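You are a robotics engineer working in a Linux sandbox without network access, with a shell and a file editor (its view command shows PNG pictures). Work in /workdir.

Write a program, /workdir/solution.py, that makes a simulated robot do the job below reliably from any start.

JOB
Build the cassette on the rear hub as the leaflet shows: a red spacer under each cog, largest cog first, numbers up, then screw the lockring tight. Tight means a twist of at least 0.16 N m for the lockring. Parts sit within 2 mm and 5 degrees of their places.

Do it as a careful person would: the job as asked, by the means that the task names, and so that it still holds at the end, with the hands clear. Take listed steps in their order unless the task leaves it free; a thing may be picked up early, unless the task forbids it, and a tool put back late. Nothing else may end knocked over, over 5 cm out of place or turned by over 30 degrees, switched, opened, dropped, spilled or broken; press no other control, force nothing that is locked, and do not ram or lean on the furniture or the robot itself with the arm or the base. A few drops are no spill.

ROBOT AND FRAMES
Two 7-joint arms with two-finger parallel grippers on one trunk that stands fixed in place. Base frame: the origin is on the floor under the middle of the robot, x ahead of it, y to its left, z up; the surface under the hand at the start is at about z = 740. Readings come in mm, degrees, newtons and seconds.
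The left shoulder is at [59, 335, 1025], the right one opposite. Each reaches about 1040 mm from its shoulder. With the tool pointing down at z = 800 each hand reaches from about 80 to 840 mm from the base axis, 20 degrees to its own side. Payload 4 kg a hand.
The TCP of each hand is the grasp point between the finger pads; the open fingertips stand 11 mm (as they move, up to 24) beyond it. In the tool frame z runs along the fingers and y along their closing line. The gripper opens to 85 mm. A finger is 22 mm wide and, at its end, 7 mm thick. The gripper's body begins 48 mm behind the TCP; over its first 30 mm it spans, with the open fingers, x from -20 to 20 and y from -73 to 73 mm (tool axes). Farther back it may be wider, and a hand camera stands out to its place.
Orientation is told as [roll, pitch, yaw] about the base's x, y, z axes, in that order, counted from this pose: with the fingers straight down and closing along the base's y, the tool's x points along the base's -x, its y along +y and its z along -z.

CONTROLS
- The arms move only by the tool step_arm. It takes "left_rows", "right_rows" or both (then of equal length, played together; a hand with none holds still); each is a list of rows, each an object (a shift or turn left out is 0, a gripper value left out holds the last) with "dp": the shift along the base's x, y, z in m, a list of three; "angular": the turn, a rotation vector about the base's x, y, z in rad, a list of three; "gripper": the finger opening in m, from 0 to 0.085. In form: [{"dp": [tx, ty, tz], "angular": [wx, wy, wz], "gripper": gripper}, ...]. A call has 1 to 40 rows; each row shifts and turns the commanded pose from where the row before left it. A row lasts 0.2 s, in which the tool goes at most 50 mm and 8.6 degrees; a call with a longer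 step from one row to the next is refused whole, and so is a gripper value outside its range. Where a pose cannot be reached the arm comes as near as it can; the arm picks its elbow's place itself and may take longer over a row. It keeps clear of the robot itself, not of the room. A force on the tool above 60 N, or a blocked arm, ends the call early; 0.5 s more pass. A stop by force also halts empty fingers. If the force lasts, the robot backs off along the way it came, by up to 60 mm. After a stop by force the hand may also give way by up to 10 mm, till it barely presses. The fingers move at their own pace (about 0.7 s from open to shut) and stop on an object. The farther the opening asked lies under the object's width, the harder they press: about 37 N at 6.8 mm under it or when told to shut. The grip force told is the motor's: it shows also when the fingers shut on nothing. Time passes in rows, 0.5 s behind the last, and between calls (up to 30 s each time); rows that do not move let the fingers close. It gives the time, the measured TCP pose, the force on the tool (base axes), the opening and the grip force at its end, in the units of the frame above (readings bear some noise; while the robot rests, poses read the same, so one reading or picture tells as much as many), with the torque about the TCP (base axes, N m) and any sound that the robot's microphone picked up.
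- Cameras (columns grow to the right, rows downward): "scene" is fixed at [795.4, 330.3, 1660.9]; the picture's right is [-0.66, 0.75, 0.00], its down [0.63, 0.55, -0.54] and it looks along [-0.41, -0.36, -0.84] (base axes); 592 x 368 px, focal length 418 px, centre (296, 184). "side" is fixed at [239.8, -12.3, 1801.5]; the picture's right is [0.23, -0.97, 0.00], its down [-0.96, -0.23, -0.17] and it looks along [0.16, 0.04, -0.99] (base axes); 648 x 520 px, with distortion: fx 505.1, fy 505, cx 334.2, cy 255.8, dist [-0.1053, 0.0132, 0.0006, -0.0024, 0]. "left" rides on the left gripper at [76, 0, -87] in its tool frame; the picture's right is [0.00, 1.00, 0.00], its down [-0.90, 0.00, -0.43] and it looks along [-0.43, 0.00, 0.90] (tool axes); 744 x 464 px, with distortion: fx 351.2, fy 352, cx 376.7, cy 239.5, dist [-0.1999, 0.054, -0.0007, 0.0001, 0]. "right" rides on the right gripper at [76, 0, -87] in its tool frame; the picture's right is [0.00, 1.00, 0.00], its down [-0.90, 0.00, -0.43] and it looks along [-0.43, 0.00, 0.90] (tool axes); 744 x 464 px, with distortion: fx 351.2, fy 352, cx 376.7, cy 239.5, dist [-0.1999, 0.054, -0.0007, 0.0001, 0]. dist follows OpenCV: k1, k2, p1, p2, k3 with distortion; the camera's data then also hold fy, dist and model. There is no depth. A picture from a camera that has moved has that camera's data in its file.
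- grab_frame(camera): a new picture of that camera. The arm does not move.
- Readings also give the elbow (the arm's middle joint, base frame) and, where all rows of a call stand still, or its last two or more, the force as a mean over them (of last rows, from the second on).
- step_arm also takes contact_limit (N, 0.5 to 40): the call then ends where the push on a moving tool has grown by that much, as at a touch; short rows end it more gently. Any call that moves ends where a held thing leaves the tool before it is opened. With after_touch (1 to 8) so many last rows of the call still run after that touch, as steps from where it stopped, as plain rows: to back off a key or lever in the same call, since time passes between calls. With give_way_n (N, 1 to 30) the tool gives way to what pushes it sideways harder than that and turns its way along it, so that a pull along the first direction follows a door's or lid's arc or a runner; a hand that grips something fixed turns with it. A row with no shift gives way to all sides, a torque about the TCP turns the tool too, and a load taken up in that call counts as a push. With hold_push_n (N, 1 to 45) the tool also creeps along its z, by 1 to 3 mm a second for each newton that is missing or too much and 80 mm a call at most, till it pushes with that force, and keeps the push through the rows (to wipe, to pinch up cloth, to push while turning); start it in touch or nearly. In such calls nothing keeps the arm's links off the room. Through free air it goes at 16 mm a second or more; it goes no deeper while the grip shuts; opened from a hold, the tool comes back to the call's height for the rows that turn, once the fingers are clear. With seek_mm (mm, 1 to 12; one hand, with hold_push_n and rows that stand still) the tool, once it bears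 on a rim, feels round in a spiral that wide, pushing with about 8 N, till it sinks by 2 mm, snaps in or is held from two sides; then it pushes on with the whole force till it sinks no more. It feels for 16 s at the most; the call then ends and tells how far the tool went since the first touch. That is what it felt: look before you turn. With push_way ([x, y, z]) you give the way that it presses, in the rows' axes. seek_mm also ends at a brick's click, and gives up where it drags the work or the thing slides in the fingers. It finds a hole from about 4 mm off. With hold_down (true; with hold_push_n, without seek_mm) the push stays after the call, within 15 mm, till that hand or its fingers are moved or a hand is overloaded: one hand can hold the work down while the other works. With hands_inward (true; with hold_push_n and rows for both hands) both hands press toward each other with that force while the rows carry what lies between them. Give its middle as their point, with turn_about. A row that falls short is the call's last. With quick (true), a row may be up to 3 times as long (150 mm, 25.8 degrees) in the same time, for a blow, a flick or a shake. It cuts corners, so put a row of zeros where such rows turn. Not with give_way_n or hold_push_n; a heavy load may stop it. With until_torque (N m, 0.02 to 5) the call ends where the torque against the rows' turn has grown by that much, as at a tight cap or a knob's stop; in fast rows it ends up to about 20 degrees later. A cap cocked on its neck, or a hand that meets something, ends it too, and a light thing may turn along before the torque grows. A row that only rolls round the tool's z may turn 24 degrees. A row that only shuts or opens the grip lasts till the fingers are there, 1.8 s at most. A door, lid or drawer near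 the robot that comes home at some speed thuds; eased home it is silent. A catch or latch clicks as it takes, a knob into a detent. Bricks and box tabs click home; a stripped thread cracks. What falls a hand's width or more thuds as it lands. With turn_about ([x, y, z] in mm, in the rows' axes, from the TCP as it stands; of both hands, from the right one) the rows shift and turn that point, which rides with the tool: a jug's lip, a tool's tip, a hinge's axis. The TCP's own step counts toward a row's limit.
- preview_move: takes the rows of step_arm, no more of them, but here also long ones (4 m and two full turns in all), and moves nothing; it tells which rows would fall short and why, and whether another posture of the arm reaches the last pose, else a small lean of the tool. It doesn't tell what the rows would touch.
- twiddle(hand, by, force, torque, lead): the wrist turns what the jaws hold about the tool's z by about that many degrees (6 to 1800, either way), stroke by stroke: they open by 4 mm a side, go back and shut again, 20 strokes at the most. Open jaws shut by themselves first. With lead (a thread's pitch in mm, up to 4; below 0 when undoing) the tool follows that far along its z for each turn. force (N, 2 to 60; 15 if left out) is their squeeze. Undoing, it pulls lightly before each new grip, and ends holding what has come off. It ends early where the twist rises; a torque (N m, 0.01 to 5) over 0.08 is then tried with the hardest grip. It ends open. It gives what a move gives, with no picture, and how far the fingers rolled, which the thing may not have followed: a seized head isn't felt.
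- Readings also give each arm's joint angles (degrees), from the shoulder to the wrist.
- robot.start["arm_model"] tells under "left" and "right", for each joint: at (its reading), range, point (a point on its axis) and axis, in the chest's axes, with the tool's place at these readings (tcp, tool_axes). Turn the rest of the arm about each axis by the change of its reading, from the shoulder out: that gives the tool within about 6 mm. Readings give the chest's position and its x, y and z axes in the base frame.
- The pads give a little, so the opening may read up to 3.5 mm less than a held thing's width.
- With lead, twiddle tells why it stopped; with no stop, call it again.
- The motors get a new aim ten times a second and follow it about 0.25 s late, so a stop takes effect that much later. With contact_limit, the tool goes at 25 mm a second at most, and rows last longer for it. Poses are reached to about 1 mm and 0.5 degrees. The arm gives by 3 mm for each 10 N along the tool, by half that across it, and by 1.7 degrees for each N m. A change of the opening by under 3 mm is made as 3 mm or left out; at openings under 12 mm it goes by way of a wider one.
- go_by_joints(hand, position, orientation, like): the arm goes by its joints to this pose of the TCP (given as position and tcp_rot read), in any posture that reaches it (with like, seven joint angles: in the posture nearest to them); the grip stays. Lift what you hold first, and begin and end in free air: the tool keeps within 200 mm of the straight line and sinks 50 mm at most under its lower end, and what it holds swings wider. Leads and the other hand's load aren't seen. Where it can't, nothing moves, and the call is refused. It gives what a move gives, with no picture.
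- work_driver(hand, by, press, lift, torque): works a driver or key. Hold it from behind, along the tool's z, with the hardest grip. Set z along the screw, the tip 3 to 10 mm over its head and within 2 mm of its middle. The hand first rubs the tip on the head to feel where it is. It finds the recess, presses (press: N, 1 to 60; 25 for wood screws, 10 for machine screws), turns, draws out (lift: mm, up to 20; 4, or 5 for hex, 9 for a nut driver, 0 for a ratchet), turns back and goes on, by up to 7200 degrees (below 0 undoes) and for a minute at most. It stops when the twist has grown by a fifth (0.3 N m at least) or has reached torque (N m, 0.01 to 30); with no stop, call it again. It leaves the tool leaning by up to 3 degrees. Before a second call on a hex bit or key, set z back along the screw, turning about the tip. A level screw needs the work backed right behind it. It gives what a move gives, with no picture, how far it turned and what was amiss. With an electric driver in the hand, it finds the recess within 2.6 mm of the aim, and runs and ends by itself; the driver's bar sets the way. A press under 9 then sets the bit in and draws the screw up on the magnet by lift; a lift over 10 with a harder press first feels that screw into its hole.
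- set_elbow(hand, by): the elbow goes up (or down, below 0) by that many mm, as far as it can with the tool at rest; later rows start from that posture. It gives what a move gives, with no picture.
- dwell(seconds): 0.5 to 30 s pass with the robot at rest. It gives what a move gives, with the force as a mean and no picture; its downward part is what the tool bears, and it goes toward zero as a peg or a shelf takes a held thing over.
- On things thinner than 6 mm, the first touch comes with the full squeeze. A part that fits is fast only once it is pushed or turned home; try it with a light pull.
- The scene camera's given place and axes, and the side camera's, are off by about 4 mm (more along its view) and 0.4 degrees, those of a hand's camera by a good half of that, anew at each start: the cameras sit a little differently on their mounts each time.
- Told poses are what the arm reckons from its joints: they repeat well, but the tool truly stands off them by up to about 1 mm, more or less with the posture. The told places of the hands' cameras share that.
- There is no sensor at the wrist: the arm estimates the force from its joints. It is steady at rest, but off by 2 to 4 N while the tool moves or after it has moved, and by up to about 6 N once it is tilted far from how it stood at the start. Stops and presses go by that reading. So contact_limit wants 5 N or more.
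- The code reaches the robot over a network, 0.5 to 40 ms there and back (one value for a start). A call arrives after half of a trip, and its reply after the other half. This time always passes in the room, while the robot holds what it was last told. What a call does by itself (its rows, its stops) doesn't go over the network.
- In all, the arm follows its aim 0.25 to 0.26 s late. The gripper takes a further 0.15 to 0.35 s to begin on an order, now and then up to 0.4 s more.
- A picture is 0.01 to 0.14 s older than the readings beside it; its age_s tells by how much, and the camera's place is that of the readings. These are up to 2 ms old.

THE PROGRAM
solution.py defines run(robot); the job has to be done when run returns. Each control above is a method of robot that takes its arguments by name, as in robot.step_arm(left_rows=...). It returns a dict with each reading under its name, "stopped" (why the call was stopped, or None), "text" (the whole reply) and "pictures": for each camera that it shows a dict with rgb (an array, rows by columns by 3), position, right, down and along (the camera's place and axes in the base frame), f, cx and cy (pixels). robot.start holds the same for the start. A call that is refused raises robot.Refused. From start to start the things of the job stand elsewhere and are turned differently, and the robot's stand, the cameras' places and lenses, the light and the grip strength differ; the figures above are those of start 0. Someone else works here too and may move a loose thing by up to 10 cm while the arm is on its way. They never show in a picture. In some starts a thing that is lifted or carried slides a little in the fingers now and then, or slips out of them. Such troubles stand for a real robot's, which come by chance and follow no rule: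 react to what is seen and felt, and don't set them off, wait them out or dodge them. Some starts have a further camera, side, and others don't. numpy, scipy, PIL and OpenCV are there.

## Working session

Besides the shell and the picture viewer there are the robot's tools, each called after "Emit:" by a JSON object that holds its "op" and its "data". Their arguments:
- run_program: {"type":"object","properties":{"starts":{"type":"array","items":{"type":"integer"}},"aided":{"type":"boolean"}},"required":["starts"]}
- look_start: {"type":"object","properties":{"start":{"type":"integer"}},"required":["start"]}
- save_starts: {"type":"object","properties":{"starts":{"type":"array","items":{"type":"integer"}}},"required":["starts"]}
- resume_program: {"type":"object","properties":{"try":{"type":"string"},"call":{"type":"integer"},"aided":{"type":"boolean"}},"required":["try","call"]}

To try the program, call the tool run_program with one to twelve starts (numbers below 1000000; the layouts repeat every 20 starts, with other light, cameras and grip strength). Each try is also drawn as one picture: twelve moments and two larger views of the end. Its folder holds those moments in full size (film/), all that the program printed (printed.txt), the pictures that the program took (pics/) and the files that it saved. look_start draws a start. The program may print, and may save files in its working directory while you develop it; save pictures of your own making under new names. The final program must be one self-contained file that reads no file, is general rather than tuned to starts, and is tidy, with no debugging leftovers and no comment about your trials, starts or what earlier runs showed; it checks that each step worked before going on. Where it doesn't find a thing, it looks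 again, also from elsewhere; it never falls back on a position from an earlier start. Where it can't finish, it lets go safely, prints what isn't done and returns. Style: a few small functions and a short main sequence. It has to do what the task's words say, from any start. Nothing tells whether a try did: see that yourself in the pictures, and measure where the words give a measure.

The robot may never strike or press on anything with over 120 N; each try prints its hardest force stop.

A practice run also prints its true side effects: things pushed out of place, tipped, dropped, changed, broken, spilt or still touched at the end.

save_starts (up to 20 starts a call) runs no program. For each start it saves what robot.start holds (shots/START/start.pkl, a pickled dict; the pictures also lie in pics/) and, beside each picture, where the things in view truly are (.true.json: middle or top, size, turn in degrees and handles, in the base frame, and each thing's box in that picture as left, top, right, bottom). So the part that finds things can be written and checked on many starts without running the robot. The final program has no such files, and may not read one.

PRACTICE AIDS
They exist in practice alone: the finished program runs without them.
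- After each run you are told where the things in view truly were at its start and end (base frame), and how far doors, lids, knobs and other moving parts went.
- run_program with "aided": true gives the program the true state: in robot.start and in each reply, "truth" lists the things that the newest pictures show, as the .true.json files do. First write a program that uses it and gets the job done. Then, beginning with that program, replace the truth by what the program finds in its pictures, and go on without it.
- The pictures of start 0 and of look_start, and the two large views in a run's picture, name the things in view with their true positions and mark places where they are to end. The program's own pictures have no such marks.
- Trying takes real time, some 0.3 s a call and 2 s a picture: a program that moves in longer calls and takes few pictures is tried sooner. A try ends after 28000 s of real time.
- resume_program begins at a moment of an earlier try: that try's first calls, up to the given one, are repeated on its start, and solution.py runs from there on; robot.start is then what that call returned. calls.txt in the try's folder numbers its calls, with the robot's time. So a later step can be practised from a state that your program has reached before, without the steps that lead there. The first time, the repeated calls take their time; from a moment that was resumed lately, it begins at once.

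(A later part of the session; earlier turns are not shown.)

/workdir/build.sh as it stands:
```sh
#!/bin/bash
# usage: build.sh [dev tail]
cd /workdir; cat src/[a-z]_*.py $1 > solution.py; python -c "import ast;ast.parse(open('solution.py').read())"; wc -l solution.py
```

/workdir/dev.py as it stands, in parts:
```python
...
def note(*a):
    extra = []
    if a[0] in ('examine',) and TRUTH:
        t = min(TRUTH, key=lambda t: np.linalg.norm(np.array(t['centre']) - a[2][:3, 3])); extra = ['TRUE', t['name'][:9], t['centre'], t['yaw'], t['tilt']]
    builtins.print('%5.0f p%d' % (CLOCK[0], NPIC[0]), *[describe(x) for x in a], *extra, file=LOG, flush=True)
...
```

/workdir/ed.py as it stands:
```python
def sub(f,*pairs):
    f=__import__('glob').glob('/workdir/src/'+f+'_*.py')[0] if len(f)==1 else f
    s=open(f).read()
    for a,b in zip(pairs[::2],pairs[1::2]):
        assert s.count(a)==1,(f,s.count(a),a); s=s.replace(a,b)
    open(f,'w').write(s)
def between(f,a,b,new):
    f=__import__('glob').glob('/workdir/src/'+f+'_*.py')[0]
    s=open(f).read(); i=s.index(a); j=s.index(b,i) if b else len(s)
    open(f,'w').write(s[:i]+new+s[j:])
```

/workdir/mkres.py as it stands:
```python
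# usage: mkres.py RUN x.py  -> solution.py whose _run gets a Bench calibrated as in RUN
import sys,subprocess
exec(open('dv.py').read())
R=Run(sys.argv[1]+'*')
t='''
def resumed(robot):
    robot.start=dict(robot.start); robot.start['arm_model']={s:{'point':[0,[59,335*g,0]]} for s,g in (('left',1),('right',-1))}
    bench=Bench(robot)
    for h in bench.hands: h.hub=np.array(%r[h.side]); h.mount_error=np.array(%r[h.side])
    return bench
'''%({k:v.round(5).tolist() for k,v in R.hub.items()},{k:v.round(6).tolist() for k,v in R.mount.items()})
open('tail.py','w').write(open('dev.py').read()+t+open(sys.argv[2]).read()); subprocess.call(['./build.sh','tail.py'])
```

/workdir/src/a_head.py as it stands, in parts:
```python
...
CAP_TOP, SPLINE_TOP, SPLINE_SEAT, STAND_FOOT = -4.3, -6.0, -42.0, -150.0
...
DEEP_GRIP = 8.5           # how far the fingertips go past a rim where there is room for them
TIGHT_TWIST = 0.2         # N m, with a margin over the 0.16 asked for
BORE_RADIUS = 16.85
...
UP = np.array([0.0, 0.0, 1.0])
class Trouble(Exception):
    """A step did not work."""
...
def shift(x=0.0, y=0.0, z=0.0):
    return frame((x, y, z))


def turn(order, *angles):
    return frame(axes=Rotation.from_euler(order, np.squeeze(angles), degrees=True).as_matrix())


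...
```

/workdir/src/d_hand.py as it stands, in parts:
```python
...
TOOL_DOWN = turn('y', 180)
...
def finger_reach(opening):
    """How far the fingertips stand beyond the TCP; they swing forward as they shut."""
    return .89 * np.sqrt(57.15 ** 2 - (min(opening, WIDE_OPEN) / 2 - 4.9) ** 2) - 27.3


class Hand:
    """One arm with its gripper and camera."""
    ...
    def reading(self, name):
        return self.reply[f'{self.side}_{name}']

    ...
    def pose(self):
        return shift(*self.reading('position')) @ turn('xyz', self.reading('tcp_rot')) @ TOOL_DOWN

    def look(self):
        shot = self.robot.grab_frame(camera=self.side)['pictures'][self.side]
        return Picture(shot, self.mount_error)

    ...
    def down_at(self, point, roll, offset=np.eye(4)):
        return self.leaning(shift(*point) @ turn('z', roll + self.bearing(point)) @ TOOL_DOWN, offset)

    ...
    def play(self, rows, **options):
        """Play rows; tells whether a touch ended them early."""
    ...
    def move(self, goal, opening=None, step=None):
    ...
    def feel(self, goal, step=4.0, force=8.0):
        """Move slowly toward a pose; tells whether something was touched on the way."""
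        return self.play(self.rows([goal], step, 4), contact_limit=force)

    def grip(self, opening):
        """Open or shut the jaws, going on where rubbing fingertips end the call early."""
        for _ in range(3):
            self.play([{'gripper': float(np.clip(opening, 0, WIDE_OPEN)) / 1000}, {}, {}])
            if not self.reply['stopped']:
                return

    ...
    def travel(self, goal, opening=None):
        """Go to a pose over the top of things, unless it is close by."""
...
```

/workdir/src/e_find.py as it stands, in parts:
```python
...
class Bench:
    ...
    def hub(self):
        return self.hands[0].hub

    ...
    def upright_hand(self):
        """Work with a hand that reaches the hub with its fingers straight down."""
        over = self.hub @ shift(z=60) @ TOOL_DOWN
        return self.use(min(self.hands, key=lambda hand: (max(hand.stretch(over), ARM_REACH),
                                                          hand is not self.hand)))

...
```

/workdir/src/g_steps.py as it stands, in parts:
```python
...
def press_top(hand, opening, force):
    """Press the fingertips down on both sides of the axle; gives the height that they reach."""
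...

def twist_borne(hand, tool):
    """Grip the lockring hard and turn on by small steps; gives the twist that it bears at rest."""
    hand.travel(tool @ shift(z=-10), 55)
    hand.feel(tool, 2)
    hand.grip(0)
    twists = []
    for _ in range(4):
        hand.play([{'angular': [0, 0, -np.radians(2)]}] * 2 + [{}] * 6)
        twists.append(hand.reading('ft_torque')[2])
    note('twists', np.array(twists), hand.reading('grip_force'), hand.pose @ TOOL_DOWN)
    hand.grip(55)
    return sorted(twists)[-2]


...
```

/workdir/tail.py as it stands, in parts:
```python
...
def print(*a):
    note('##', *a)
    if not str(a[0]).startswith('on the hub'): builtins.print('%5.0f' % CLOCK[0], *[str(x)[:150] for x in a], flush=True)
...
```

```bash
cd /workdir && cat runs/045*/printed.txt | cut -c1-330
```

```text
start ring ([475.0, 0.0, 893.0], -95.0) 12T -89.0 hand yaw -0.1 z 940.6
None , 12.0, 105.4, 0.4, 77.1, 73.5] | right_elbow: [43.1, -336.0, 1445.1] | chest position: [-0.1, 0.1, 1024.9] | chest axes: [[1.0, 0.0, 0.0], [0.0, 1.0, 0.0], [0.0, 0.0, 1.0]] | fingers rolled: 540.0 | strokes: 4
tw540 ring ([475.0, 0.0, 891.0], 85.0) 12T -89.0 hand yaw -38.9 z 912.0
   [-0.02, -0.03, -0.05, -0.03, -0.02] ring ([475.0, 0.0, 891.0], 79.0) 12T -89.0 hand yaw -44.8 z 913.0
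   [-0.02, -0.02, -0.02, -0.02, -0.02] ring ([475.0, 0.0, 891.0], 73.0) 12T -89.0 hand yaw -50.7 z 913.0
None , 12.0, 105.4, 0.4, 77.1, 73.5] | right_elbow: [43.1, -336.0, 1445.1] | chest position: [-0.1, 0.1, 1024.9] | chest axes: [[1.0, 0.0, 0.0], [0.0, 1.0, 0.0], [0.0, 0.0, 1.0]] | fingers rolled: 450.0 | strokes: 4
tw450 ring ([475.0, 0.0, 890.0], -16.0) 12T -89.0 hand yaw 51.4 z 911.1
   [0.01, 0.0, 0.0, 0.0, 0.0] ring ([475.0, 0.0, 890.0], -22.0) 12T -89.0 hand yaw 45.5 z 913.7
   [0.11, 0.1, 0.11, 0.11, 0.1] ring ([475.0, 0.0, 890.0], -29.0) 12T -89.0 hand yaw 39.2 z 913.7
None , 12.0, 105.4, 0.4, 77.1, 73.5] | right_elbow: [43.1, -336.0, 1445.1] | chest position: [-0.1, 0.1, 1024.9] | chest axes: [[1.0, 0.0, 0.0], [0.0, 1.0, 0.0], [0.0, 0.0, 1.0]] | fingers rolled: 120.0 | strokes: 2
tw120 ring ([475.0, 0.0, 890.0], -148.0) 12T -89.0 hand yaw 21.4 z 913.0
   [0.14, 0.13, 0.12, 0.1, 0.08] ring ([475.0, 0.0, 890.0], -154.0) 12T -89.0 hand yaw 15.1 z 913.2
   [0.09, 0.08, 0.07, 0.07, 0.06] ring ([475.0, 0.0, 890.0], -160.0) 12T -89.0 hand yaw 9.4 z 913.2
None , 12.0, 105.4, 0.4, 77.1, 73.5] | right_elbow: [43.1, -336.0, 1445.1] | chest position: [-0.1, 0.1, 1024.9] | chest axes: [[1.0, 0.0, 0.0], [0.0, 1.0, 0.0], [0.0, 0.0, 1.0]] | fingers rolled: 120.0 | strokes: 2
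tw120 ring ([475.0, 0.0, 889.0], 80.0) 12T -89.0 hand yaw 21.5 z 912.8
   [0.09, 0.08, 0.08, 0.09, 0.08] ring ([475.0, 0.0, 889.0], 75.0) 12T -89.0 hand yaw 15.6 z 914.1
   [0.02, 0.01, 0.01, 0.01, 0.01] ring ([475.0, 0.0, 889.0], 68.0) 12T -89.0 hand yaw 9.5 z 914.0
None , 11.9, 105.4, 0.4, 77.1, 73.5] | right_elbow: [43.1, -336.0, 1445.1] | chest position: [-0.1, 0.1, 1024.9] | chest axes: [[1.0, 0.0, 0.0], [0.0, 1.0, 0.0], [0.0, 0.0, 1.0]] | fingers rolled: 120.0 | strokes: 2
tw120 ring ([475.0, 0.0, 889.0], -52.0) 12T -89.0 hand yaw 20.8 z 912.9
   [0.02, 0.02, 0.01, 0.01, 0.01] ring ([475.0, 0.0, 889.0], -58.0) 12T -89.0 hand yaw 15.2 z 913.8
   [0.09, 0.07, 0.08, 0.07, 0.08] ring ([475.0, 0.0, 889.0], -64.0) 12T -89.0 hand yaw 9.2 z 913.7
None , 11.9, 105.4, 0.4, 77.1, 73.5] | right_elbow: [43.1, -336.0, 1445.1] | chest position: [-0.1, 0.1, 1024.9] | chest axes: [[1.0, 0.0, 0.0], [0.0, 1.0, 0.0], [0.0, 0.0, 1.0]] | fingers rolled: 120.0 | strokes: 2
tw120 ring ([475.0, 0.0, 889.0], -95.0) 12T -89.0 hand yaw 21.2 z 913.7
   [0.04, 0.02, 0.03, 0.03, 0.03] ring ([475.0, 0.0, 889.0], -95.0) 12T -89.0 hand yaw 15.4 z 913.3
   [0.19, 0.17, 0.17, 0.17, 0.17] ring ([475.0, 0.0, 889.0], -95.0) 12T -89.0 hand yaw 9.6 z 913.3
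{'name': 'cassette spacer', 'centre': [475.0, 0.0, 884.0], 'size': [41.0, 41.0, 3.0], 'yaw': -91.0, 'tilt': 0, 'foot_top_z': [883.0, 886.0]}
sim 1090 s, real 172 s, 19 pictures {'grab_frame': 19, 'step_arm': 72, 'twiddle': 68, 'dwell': 12}
```

```bash
cd /workdir && cat > x5.py <<'E'
def tq(hand): return hand.reading('ft_torque')[2]
def truth(hand, tag):
    hand.look(); t = {t['name']: t for t in TRUTH}
    r, c = t.get('lockring'), t.get('twelve-tooth cog')
    builtins.print(tag, 'ring', r and r['yaw'], '12T', c and c['yaw'])
def series(hand, tips, grip, n=14, step=1.5, **k):
    tool = hand.down_at(hand.hub[:3, 3] + UP * (tips + finger_reach(40)), 200)
    hand.travel(tool @ shift(z=-10), 55); hand.feel(tool, 2); hand.grip(grip); z0 = hand.pose[2, 3]; tw = []; zs = []; fz = []
    for _ in range(n):
        hand.play([{'angular': [0, 0, -np.radians(step)]}] * 2, **k); tw.append(tq(hand)); zs.append(hand.pose[2, 3]); fz.append(hand.reading('contact_force')[2])
    base = hand.hub[2, 3] + finger_reach(40)
    tag = 'tips %.1f (%.1f..%.1f) fz %.1f gap %.1f: mean %.2f sd %.2f %s' % (tips, z0 - base, zs[-1] - base, np.mean(fz), hand.reading('finger_gap'), np.mean(tw[2:]), np.std(tw[2:]), np.round(np.array(tw) * 100).astype(int))
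    hand.grip(55); truth(hand, tag)
def _run(robot):
    bench = resumed(robot); hand = bench.hand = bench.hands[0] if bench.hands[0].pose[1, 3] < 150 else bench.hands[1]
    tool = hand.down_at(hand.hub[:3, 3] + UP * (SPLINE_TOP + 2 + finger_reach(40)), 180)
    for by in (700, 600):
        hand.travel(tool @ shift(z=-10), 55); hand.feel(tool, 2)
        hand.reply = robot.twiddle(hand=hand.side, by=by, force=60, torque=.35, lead=1.0); truth(hand, 'tw%d' % by)
    series(hand, -4, 55); series(hand, -4, 0); series(hand, -5, 0)
    series(hand, -3, 0, 14, 4)
    for tips in (-3, -4, -4.7, -5.4): series(hand, tips, 0)
    series(hand, -4, 55)
    above = hand.hub @ shift(z=finger_reach(24) + 1) @ turn('z', 30) @ TOOL_DOWN
    hand.travel(above @ shift(z=-10), 24); hand.grip(24); hand.feel(above @ shift(z=5), 1, 6); tw = []
    for _ in range(12):
        hand.play([{'angular': [0, 0, -np.radians(1.5)]}] * 2, hold_push_n=35); tw.append(tq(hand))
    builtins.print('pushing', hand.reading('contact_force'), np.mean(tw[2:]), tw); hand.move(above @ shift(z=-20)); truth(hand, 'end')
E
python mkres.py 042_start134 x5.py
```

```text
1129 solution.py
```

Emit:
{"op": "resume_program", "data": {"try": "042_start134", "call": 611, "aided": true}}

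```text
start 134: the program ran to its end; ended at 1175 s after 220 calls; force stops 0; side effects: none; picture: runs/046_start134/film.png
truly, at the start (base frame, mm): cassette spacer middle [324.0, 207.0, 755.0], turned -90.0 degrees; twenty-one-tooth cog middle [520.0, 186.0, 761.0], turned -90.0 degrees; cassette spacer middle [324.0, 138.0, 755.0], turned -90.0 degrees; nineteen-tooth cog middle [585.0, 90.0, 761.0], turned -90.0 degrees; cassette spacer middle [324.0, 69.0, 755.0], turned -90.0 degrees; seventeen-tooth cog middle [585.0, -88.0, 761.0], turned -90.0 degrees; cassette spacer middle [324.0, 0.0, 755.0], turned -90.0 degrees; sixteen-tooth cog middle [518.0, -190.0, 761.0], turned -90.0 degrees; cassette spacer middle [324.0, -69.0, 755.0], turned -90.0 degrees; fifteen-tooth cog middle [408.0, 198.0, 761.0], turned -90.0 degrees; cassette spacer middle [324.0, -138.0, 755.0], turned -90.0 degrees; fourteen-tooth cog middle [412.0, 103.0, 761.0], turned -90.0 degrees; cassette spacer middle [324.0, -207.0, 755.0], turned -90.0 degrees; thirteen-tooth cog middle [412.0, -103.0, 761.0], turned -90.0 degrees; cassette spacer middle [392.0, 0.0, 755.0], turned -90.0 degrees; twelve-tooth cog middle [408.0, -198.0, 761.0], turned -90.0 degrees
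truly, at the end (base frame, mm): cassette spacer middle [475.0, 0.0, 884.0], turned -91.0 degrees; twenty-one-tooth cog middle [475.0, 0.0, 856.0], turned -89.0 degrees; nineteen-tooth cog middle [475.0, 0.0, 860.0], turned -90.0 degrees; seventeen-tooth cog middle [475.0, 0.0, 864.0], turned -90.0 degrees; sixteen-tooth cog middle [475.0, 0.0, 869.0], turned -89.0 degrees; fifteen-tooth cog middle [475.0, 0.0, 873.0], turned -90.0 degrees; fourteen-tooth cog middle [475.0, 0.0, 878.0], turned -90.0 degrees; thirteen-tooth cog middle [475.0, 0.0, 882.0], turned -90.0 degrees; twelve-tooth cog middle [475.0, 0.0, 887.0], turned -89.0 degrees; lockring middle [475.0, 0.0, 889.0], turned -94.0 degrees; leaflet middle [755.0, -2.0, 873.0], turned -87.0 degrees; dust ring middle [542.0, 305.0, 753.0], turned -90.0 degrees; snap ring middle [385.0, 310.0, 755.0], turned -90.0 degrees; pawl middle [322.0, 300.0, 750.0], turned -90.0 degrees; bearing shield middle [572.0, -465.0, 752.0], turned -90.0 degrees; sprocket driver middle [460.0, 358.0, 757.0], turned -90.0 degrees
tw700 ring -75.0 12T -89.0
tw600 ring 45.0 12T -89.0
tips -4.0 (-4.8..-4.2) fz 0.0 gap 55.6: mean -0.01 sd 0.10 [  0   1  -1 -18  14   9  -3   4 -17   6   9 -10   1  -2] ring 45.0 12T -89.0
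tips -4.0 (-4.2..-4.3) fz 0.5 gap 40.0: mean 0.18 sd 0.08 [ 0 20  2 24 16 17 14 35 26 17 11 15 18 21] ring 3.0 12T -89.0
tips -5.0 (-4.2..-4.4) fz 0.5 gap 40.0: mean 0.19 sd 0.09 [31 18 31 15 16 15  6 15  9 22 13 33 24 32] ring -39.0 12T -89.0
tips -3.0 (-2.9..-3.7) fz 0.3 gap 40.0: mean 0.25 sd 0.13 [ 5 16  4 11 35  1 32 28 31 28 22 50 31 30] ring -95.0 12T -89.0
tips -3.0 (-3.6..-3.3) fz -0.1 gap 40.0: mean 0.32 sd 0.14 [44 50 52 27 35 15 38 28 24 23 29 68 27 17] ring -95.0 12T -89.0
tips -4.0 (-3.8..-3.5) fz 0.2 gap 40.0: mean 0.27 sd 0.08 [38 59 33 23 22 32 43 20 21 20 12 37 25 30] ring -95.0 12T -89.0
tips -4.7 (-4.7..-4.2) fz 0.5 gap 40.0: mean 0.25 sd 0.11 [31 24 40 15 11 23 44 18 19 19 17 45 30 21] ring -95.0 12T -89.0
tips -5.4 (-4.4..-4.2) fz 0.8 gap 40.0: mean 0.30 sd 0.11 [53 47 35 14 15 28 52 41 28 21 39 41 31 21] ring -95.0 12T -89.0
tips -4.0 (-3.4..-3.4) fz -0.0 gap 54.8: mean 0.01 sd 0.09 [ -9  12 -15  -6   4 -16  -2  -1  15  -1   9  13   6   4] ring -95.0 12T -89.0
pushing [-10.2, 8.2, 34.6] 0.225 [0.27, 0.33, 0.3, -0.03, 0.16, 0.4, 0.09, 0.37, 0.29, 0.31, 0.15, 0.21]
end ring -94.0 12T -89.0
sim 1175 s, real 209 s, 12 pictures {'step_arm': 134, 'twiddle': 62, 'grab_frame': 12}
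```

```bash
cd /workdir && cat > e.py <<'E'
from ed import *
between('g','def twist_borne','def run','''def surround(hand, height):
    """Bring the open fingertips down round the lockring, to a height over the splines' ends."""
    tool = hand.down_at(hand.hub[:3, 3] + UP * (SPLINE_TOP + height + finger_reach(40)), 180)
    hand.travel(tool @ shift(z=-10), 55)
    hand.feel(tool, 2)


def screw(hand, height, degrees):
    surround(hand, height)
    hand.reply = hand.robot.twiddle(hand=hand.side, by=degrees, force=60, torque=.35, lead=1.0)
    note('twiddle', hand.reply['stopped'], hand.pose @ TOOL_DOWN, hand.reading('finger_gap'))


def twist_borne(hand):
    """Grip the lockring hard and turn on by small steps; gives the mean twist that it bears."""
    surround(hand, 1.7)
    hand.grip(0)
    twists = []
    for _ in range(12):
        hand.play([{'angular': [0, 0, -np.radians(1.5)]}] * 2)
        twists.append(hand.reading('ft_torque')[2])
    note('twists', np.mean(twists[2:]), np.array(twists), hand.reading('grip_force'))
    hand.grip(55)
    return np.mean(twists[2:])


def tighten(bench):
    """Screw the lockring on till it is down and tight twice running, with a full turn between."""
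    hand, was_tight = bench.upright_hand(), False
    screw(hand, 4, 1080)
    for _ in range(8):
        screw(hand, 2, 400)
        tight = press_top(hand, 28, 6) < SPLINE_TOP + 7.2 and twist_borne(hand) > TIGHT_TWIST
        if tight and was_tight:
            return
        was_tight = tight
    raise Trouble('the lockring does not come tight')


''')
sub('a','TIGHT_TWIST = 0.2  ','TIGHT_TWIST = 0.18 ')
E
python e.py; cat >> dev.py <<'E'
_park = Hand.park
E
sed -i '$ d' dev.py; ./build.sh dev.py
```

```text
1106 solution.py
```

Emit:
{"op": "run_program", "data": {"starts": [0,60,151]}}

```text
start 0: the program crashed; ended at 154 s after 90 calls; force stops 0; side effects: cog is still touched; picture: runs/047_start0/film.png
truly, at the start (base frame, mm): cassette spacer middle [374.0, 207.0, 755.0], turned -90.0 degrees; twenty-one-tooth cog middle [570.0, 186.0, 761.0], turned -90.0 degrees; cassette spacer middle [374.0, 138.0, 755.0], turned -90.0 degrees; nineteen-tooth cog middle [635.0, 90.0, 761.0], turned -90.0 degrees; cassette spacer middle [374.0, 69.0, 755.0], turned -90.0 degrees; seventeen-tooth cog middle [635.0, -88.0, 761.0], turned -90.0 degrees; cassette spacer middle [374.0, 0.0, 755.0], turned -90.0 degrees; sixteen-tooth cog middle [568.0, -190.0, 761.0], turned -90.0 degrees; cassette spacer middle [374.0, -69.0, 755.0], turned -90.0 degrees; fifteen-tooth cog middle [458.0, 198.0, 761.0], turned -90.0 degrees; cassette spacer middle [374.0, -138.0, 755.0], turned -90.0 degrees; fourteen-tooth cog middle [462.0, 103.0, 761.0], turned -90.0 degrees; cassette spacer middle [374.0, -207.0, 755.0], turned -90.0 degrees; thirteen-tooth cog middle [462.0, -103.0, 761.0], turned -90.0 degrees; cassette spacer middle [442.0, 0.0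, 755.0], turned -90.0 degrees; twelve-tooth cog middle [458.0, -198.0, 761.0], turned -90.0 degrees
truly, at the end (base frame, mm): cassette spacer middle [374.0, 207.0, 755.0], turned -90.0 degrees; twenty-one-tooth cog middle [525.0, 1.0, 882.0], turned -90.0 degrees; cassette spacer middle [374.0, 138.0, 755.0], turned -90.0 degrees; nineteen-tooth cog middle [635.0, 90.0, 761.0], turned -90.0 degrees; cassette spacer middle [374.0, 69.0, 755.0], turned -90.0 degrees; seventeen-tooth cog middle [635.0, -88.0, 761.0], turned -90.0 degrees; cassette spacer middle [374.0, 0.0, 755.0], turned -90.0 degrees; sixteen-tooth cog middle [568.0, -190.0, 761.0], turned -90.0 degrees; cassette spacer middle [374.0, -69.0, 755.0], turned -90.0 degrees; fifteen-tooth cog middle [458.0, 198.0, 761.0], turned -90.0 degrees; cassette spacer middle [374.0, -138.0, 755.0], turned -90.0 degrees; fourteen-tooth cog middle [462.0, 103.0, 761.0], turned -90.0 degrees; cassette spacer middle [374.0, -207.0, 755.0], turned -90.0 degrees; thirteen-tooth cog middle [462.0, -103.0, 761.0], turned -90.0 degrees; cassette spacer middle [525.0, 0.0, 853.0], turned -90.0 degrees; twelve-tooth cog middle [458.0, -198.0, 761.0], turned -90.0 degrees
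Traceback (most recent call last):
  File "solution.py", line 1106, in run
    _run(Spy(robot)); builtins.print('sim %.0f s, real %.0f s, %d pictures' % (CLOCK[0], time.time() - T0, NPIC[0]), {k: round(v) for k, v in SPENT.items()})
    ~~~~^^^^^^^^^^^^
  File "solution.py", line 1064, in run
    put_on(bench, bench.loose[0])
    ~~~~~~^^^^^^^^^^^^^^^^^^^^^^^
  File "solution.py", line 1002, in put_on
    slide_on(bench, part)
    ~~~~~~~~^^^^^^^^^^^^^
  File "solution.py", line 940, in slide_on
    for aside in [(0, 0), *spokes(5)[:, :2] * .9 * part.too_wide, (0, 0)] * bore_free:
                 ~~~~~~~~~~~~~~~~~~~~~~~~~~~~~~~~~~~~~~~~~~~~~~~~~~~~~~~~~^~~~~~~~~~~
TypeError: can't multiply sequence by non-int of type 'numpy.bool'

start 60: the program crashed; ended at 155 s after 93 calls; force stops 0; side effects: cog is still touched; picture: runs/047_start60/film.png
truly, at the start (base frame, mm): cassette spacer middle [374.0, 207.0, 755.0], turned -90.0 degrees; twenty-one-tooth cog middle [570.0, 186.0, 761.0], turned -90.0 degrees; cassette spacer middle [374.0, 138.0, 755.0], turned -90.0 degrees; nineteen-tooth cog middle [635.0, 90.0, 761.0], turned -90.0 degrees; cassette spacer middle [374.0, 69.0, 755.0], turned -90.0 degrees; seventeen-tooth cog middle [635.0, -88.0, 761.0], turned -90.0 degrees; cassette spacer middle [374.0, 0.0, 755.0], turned -90.0 degrees; sixteen-tooth cog middle [568.0, -190.0, 761.0], turned -90.0 degrees; cassette spacer middle [374.0, -69.0, 755.0], turned -90.0 degrees; fifteen-tooth cog middle [458.0, 198.0, 761.0], turned -90.0 degrees; cassette spacer middle [374.0, -138.0, 755.0], turned -90.0 degrees; fourteen-tooth cog middle [462.0, 103.0, 761.0], turned -90.0 degrees; cassette spacer middle [374.0, -207.0, 755.0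], turned -90.0 degrees; thirteen-tooth cog middle [462.0, -103.0, 761.0], turned -90.0 degrees; cassette spacer middle [442.0, 0.0, 755.0], turned -90.0 degrees; twelve-tooth cog middle [458.0, -198.0, 761.0], turned -90.0 degrees
truly, at the end (base frame, mm): cassette spacer middle [374.0, 207.0, 755.0], turned -90.0 degrees; twenty-one-tooth cog middle [525.0, 0.0, 883.0], turned -90.0 degrees; cassette spacer middle [374.0, 138.0, 755.0], turned -90.0 degrees; nineteen-tooth cog middle [635.0, 90.0, 761.0], turned -90.0 degrees; cassette spacer middle [374.0, 69.0, 755.0], turned -90.0 degrees; seventeen-tooth cog middle [635.0, -88.0, 761.0], turned -90.0 degrees; cassette spacer middle [374.0, 0.0, 755.0], turned -90.0 degrees; sixteen-tooth cog middle [568.0, -190.0, 761.0], turned -90.0 degrees; cassette spacer middle [374.0, -69.0, 755.0], turned -90.0 degrees; fifteen-tooth cog middle [458.0, 198.0, 761.0], turned -90.0 degrees; cassette spacer middle [374.0, -138.0, 755.0], turned -90.0 degrees; fourteen-tooth cog middle [462.0, 103.0, 761.0], turned -90.0 degrees; cassette spacer middle [374.0, -207.0, 755.0], turned -90.0 degrees; thirteen-tooth cog middle [462.0, -103.0, 761.0], turned -90.0 degrees; cassette spacer middle [525.0, 0.0, 853.0], turned -90.0 degrees; twelve-tooth cog middle [458.0, -198.0, 761.0], turned -90.0 degrees
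Traceback (most recent call last):
  File "solution.py", line 1106, in run
    _run(Spy(robot)); builtins.print('sim %.0f s, real %.0f s, %d pictures' % (CLOCK[0], time.time() - T0, NPIC[0]), {k: round(v) for k, v in SPENT.items()})
    ~~~~^^^^^^^^^^^^
  File "solution.py", line 1064, in run
    put_on(bench, bench.loose[0])
    ~~~~~~^^^^^^^^^^^^^^^^^^^^^^^
  File "solution.py", line 1002, in put_on
    slide_on(bench, part)
    ~~~~~~~~^^^^^^^^^^^^^
  File "solution.py", line 940, in slide_on
    for aside in [(0, 0), *spokes(5)[:, :2] * .9 * part.too_wide, (0, 0)] * bore_free:
                 ~~~~~~~~~~~~~~~~~~~~~~~~~~~~~~~~~~~~~~~~~~~~~~~~~~~~~~~~~^~~~~~~~~~~
TypeError: can't multiply sequence by non-int of type 'numpy.bool'

start 151: the program crashed; ended at 153 s after 89 calls; force stops 0; side effects: cog is still touched; picture: runs/047_start151/film.png
truly, at the start (base frame, mm): cassette spacer middle [274.0, 107.0, 755.0], turned -90.0 degrees; twenty-one-tooth cog middle [470.0, 86.0, 761.0], turned -90.0 degrees; cassette spacer middle [274.0, 38.0, 755.0], turned -90.0 degrees; nineteen-tooth cog middle [535.0, -10.0, 761.0], turned -90.0 degrees; cassette spacer middle [274.0, -31.0, 755.0], turned -90.0 degrees; seventeen-tooth cog middle [535.0, -188.0, 761.0], turned -90.0 degrees; cassette spacer middle [274.0, -100.0, 755.0], turned -90.0 degrees; sixteen-tooth cog middle [468.0, -290.0, 761.0], turned -90.0 degrees; cassette spacer middle [274.0, -169.0, 755.0], turned -90.0 degrees; fifteen-tooth cog middle [358.0, 98.0, 761.0], turned -90.0 degrees; cassette spacer middle [274.0, -238.0, 755.0], turned -90.0 degrees; fourteen-tooth cog middle [362.0, 3.0, 761.0], turned -90.0 degrees; cassette spacer middle [274.0, -307.0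, 755.0], turned -90.0 degrees; thirteen-tooth cog middle [362.0, -203.0, 761.0], turned -90.0 degrees; cassette spacer middle [342.0, -100.0, 755.0], turned -90.0 degrees; twelve-tooth cog middle [358.0, -298.0, 761.0], turned -90.0 degrees
truly, at the end (base frame, mm): cassette spacer middle [274.0, 107.0, 755.0], turned -90.0 degrees; twenty-one-tooth cog middle [425.0, -100.0, 881.0], turned -90.0 degrees; cassette spacer middle [274.0, 38.0, 755.0], turned -90.0 degrees; nineteen-tooth cog middle [535.0, -10.0, 761.0], turned -90.0 degrees; cassette spacer middle [274.0, -31.0, 755.0], turned -90.0 degrees; seventeen-tooth cog middle [535.0, -188.0, 761.0], turned -90.0 degrees; cassette spacer middle [274.0, -100.0, 755.0], turned -90.0 degrees; sixteen-tooth cog middle [468.0, -290.0, 761.0], turned -90.0 degrees; cassette spacer middle [274.0, -169.0, 755.0], turned -90.0 degrees; fifteen-tooth cog middle [358.0, 98.0, 761.0], turned -90.0 degrees; cassette spacer middle [274.0, -238.0, 755.0], turned -90.0 degrees; fourteen-tooth cog middle [362.0, 3.0, 761.0], turned -90.0 degrees; cassette spacer middle [274.0, -307.0, 755.0], turned -90.0 degrees; thirteen-tooth cog middle [362.0, -203.0, 761.0], turned -90.0 degrees; cassette spacer middle [425.0, -100.0, 853.0], turned -90.0 degrees; twelve-tooth cog middle [358.0, -298.0, 761.0], turned -90.0 degrees
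Traceback (most recent call last):
  File "solution.py", line 1106, in run
    _run(Spy(robot)); builtins.print('sim %.0f s, real %.0f s, %d pictures' % (CLOCK[0], time.time() - T0, NPIC[0]), {k: round(v) for k, v in SPENT.items()})
    ~~~~^^^^^^^^^^^^
  File "solution.py", line 1064, in run
    put_on(bench, bench.loose[0])
    ~~~~~~^^^^^^^^^^^^^^^^^^^^^^^
  File "solution.py", line 1002, in put_on
    slide_on(bench, part)
    ~~~~~~~~^^^^^^^^^^^^^
  File "solution.py", line 940, in slide_on
    for aside in [(0, 0), *spokes(5)[:, :2] * .9 * part.too_wide, (0, 0)] * bore_free:
                 ~~~~~~~~~~~~~~~~~~~~~~~~~~~~~~~~~~~~~~~~~~~~~~~~~~~~~~~~~^~~~~~~~~~~
TypeError: can't multiply sequence by non-int of type 'numpy.bool'
```

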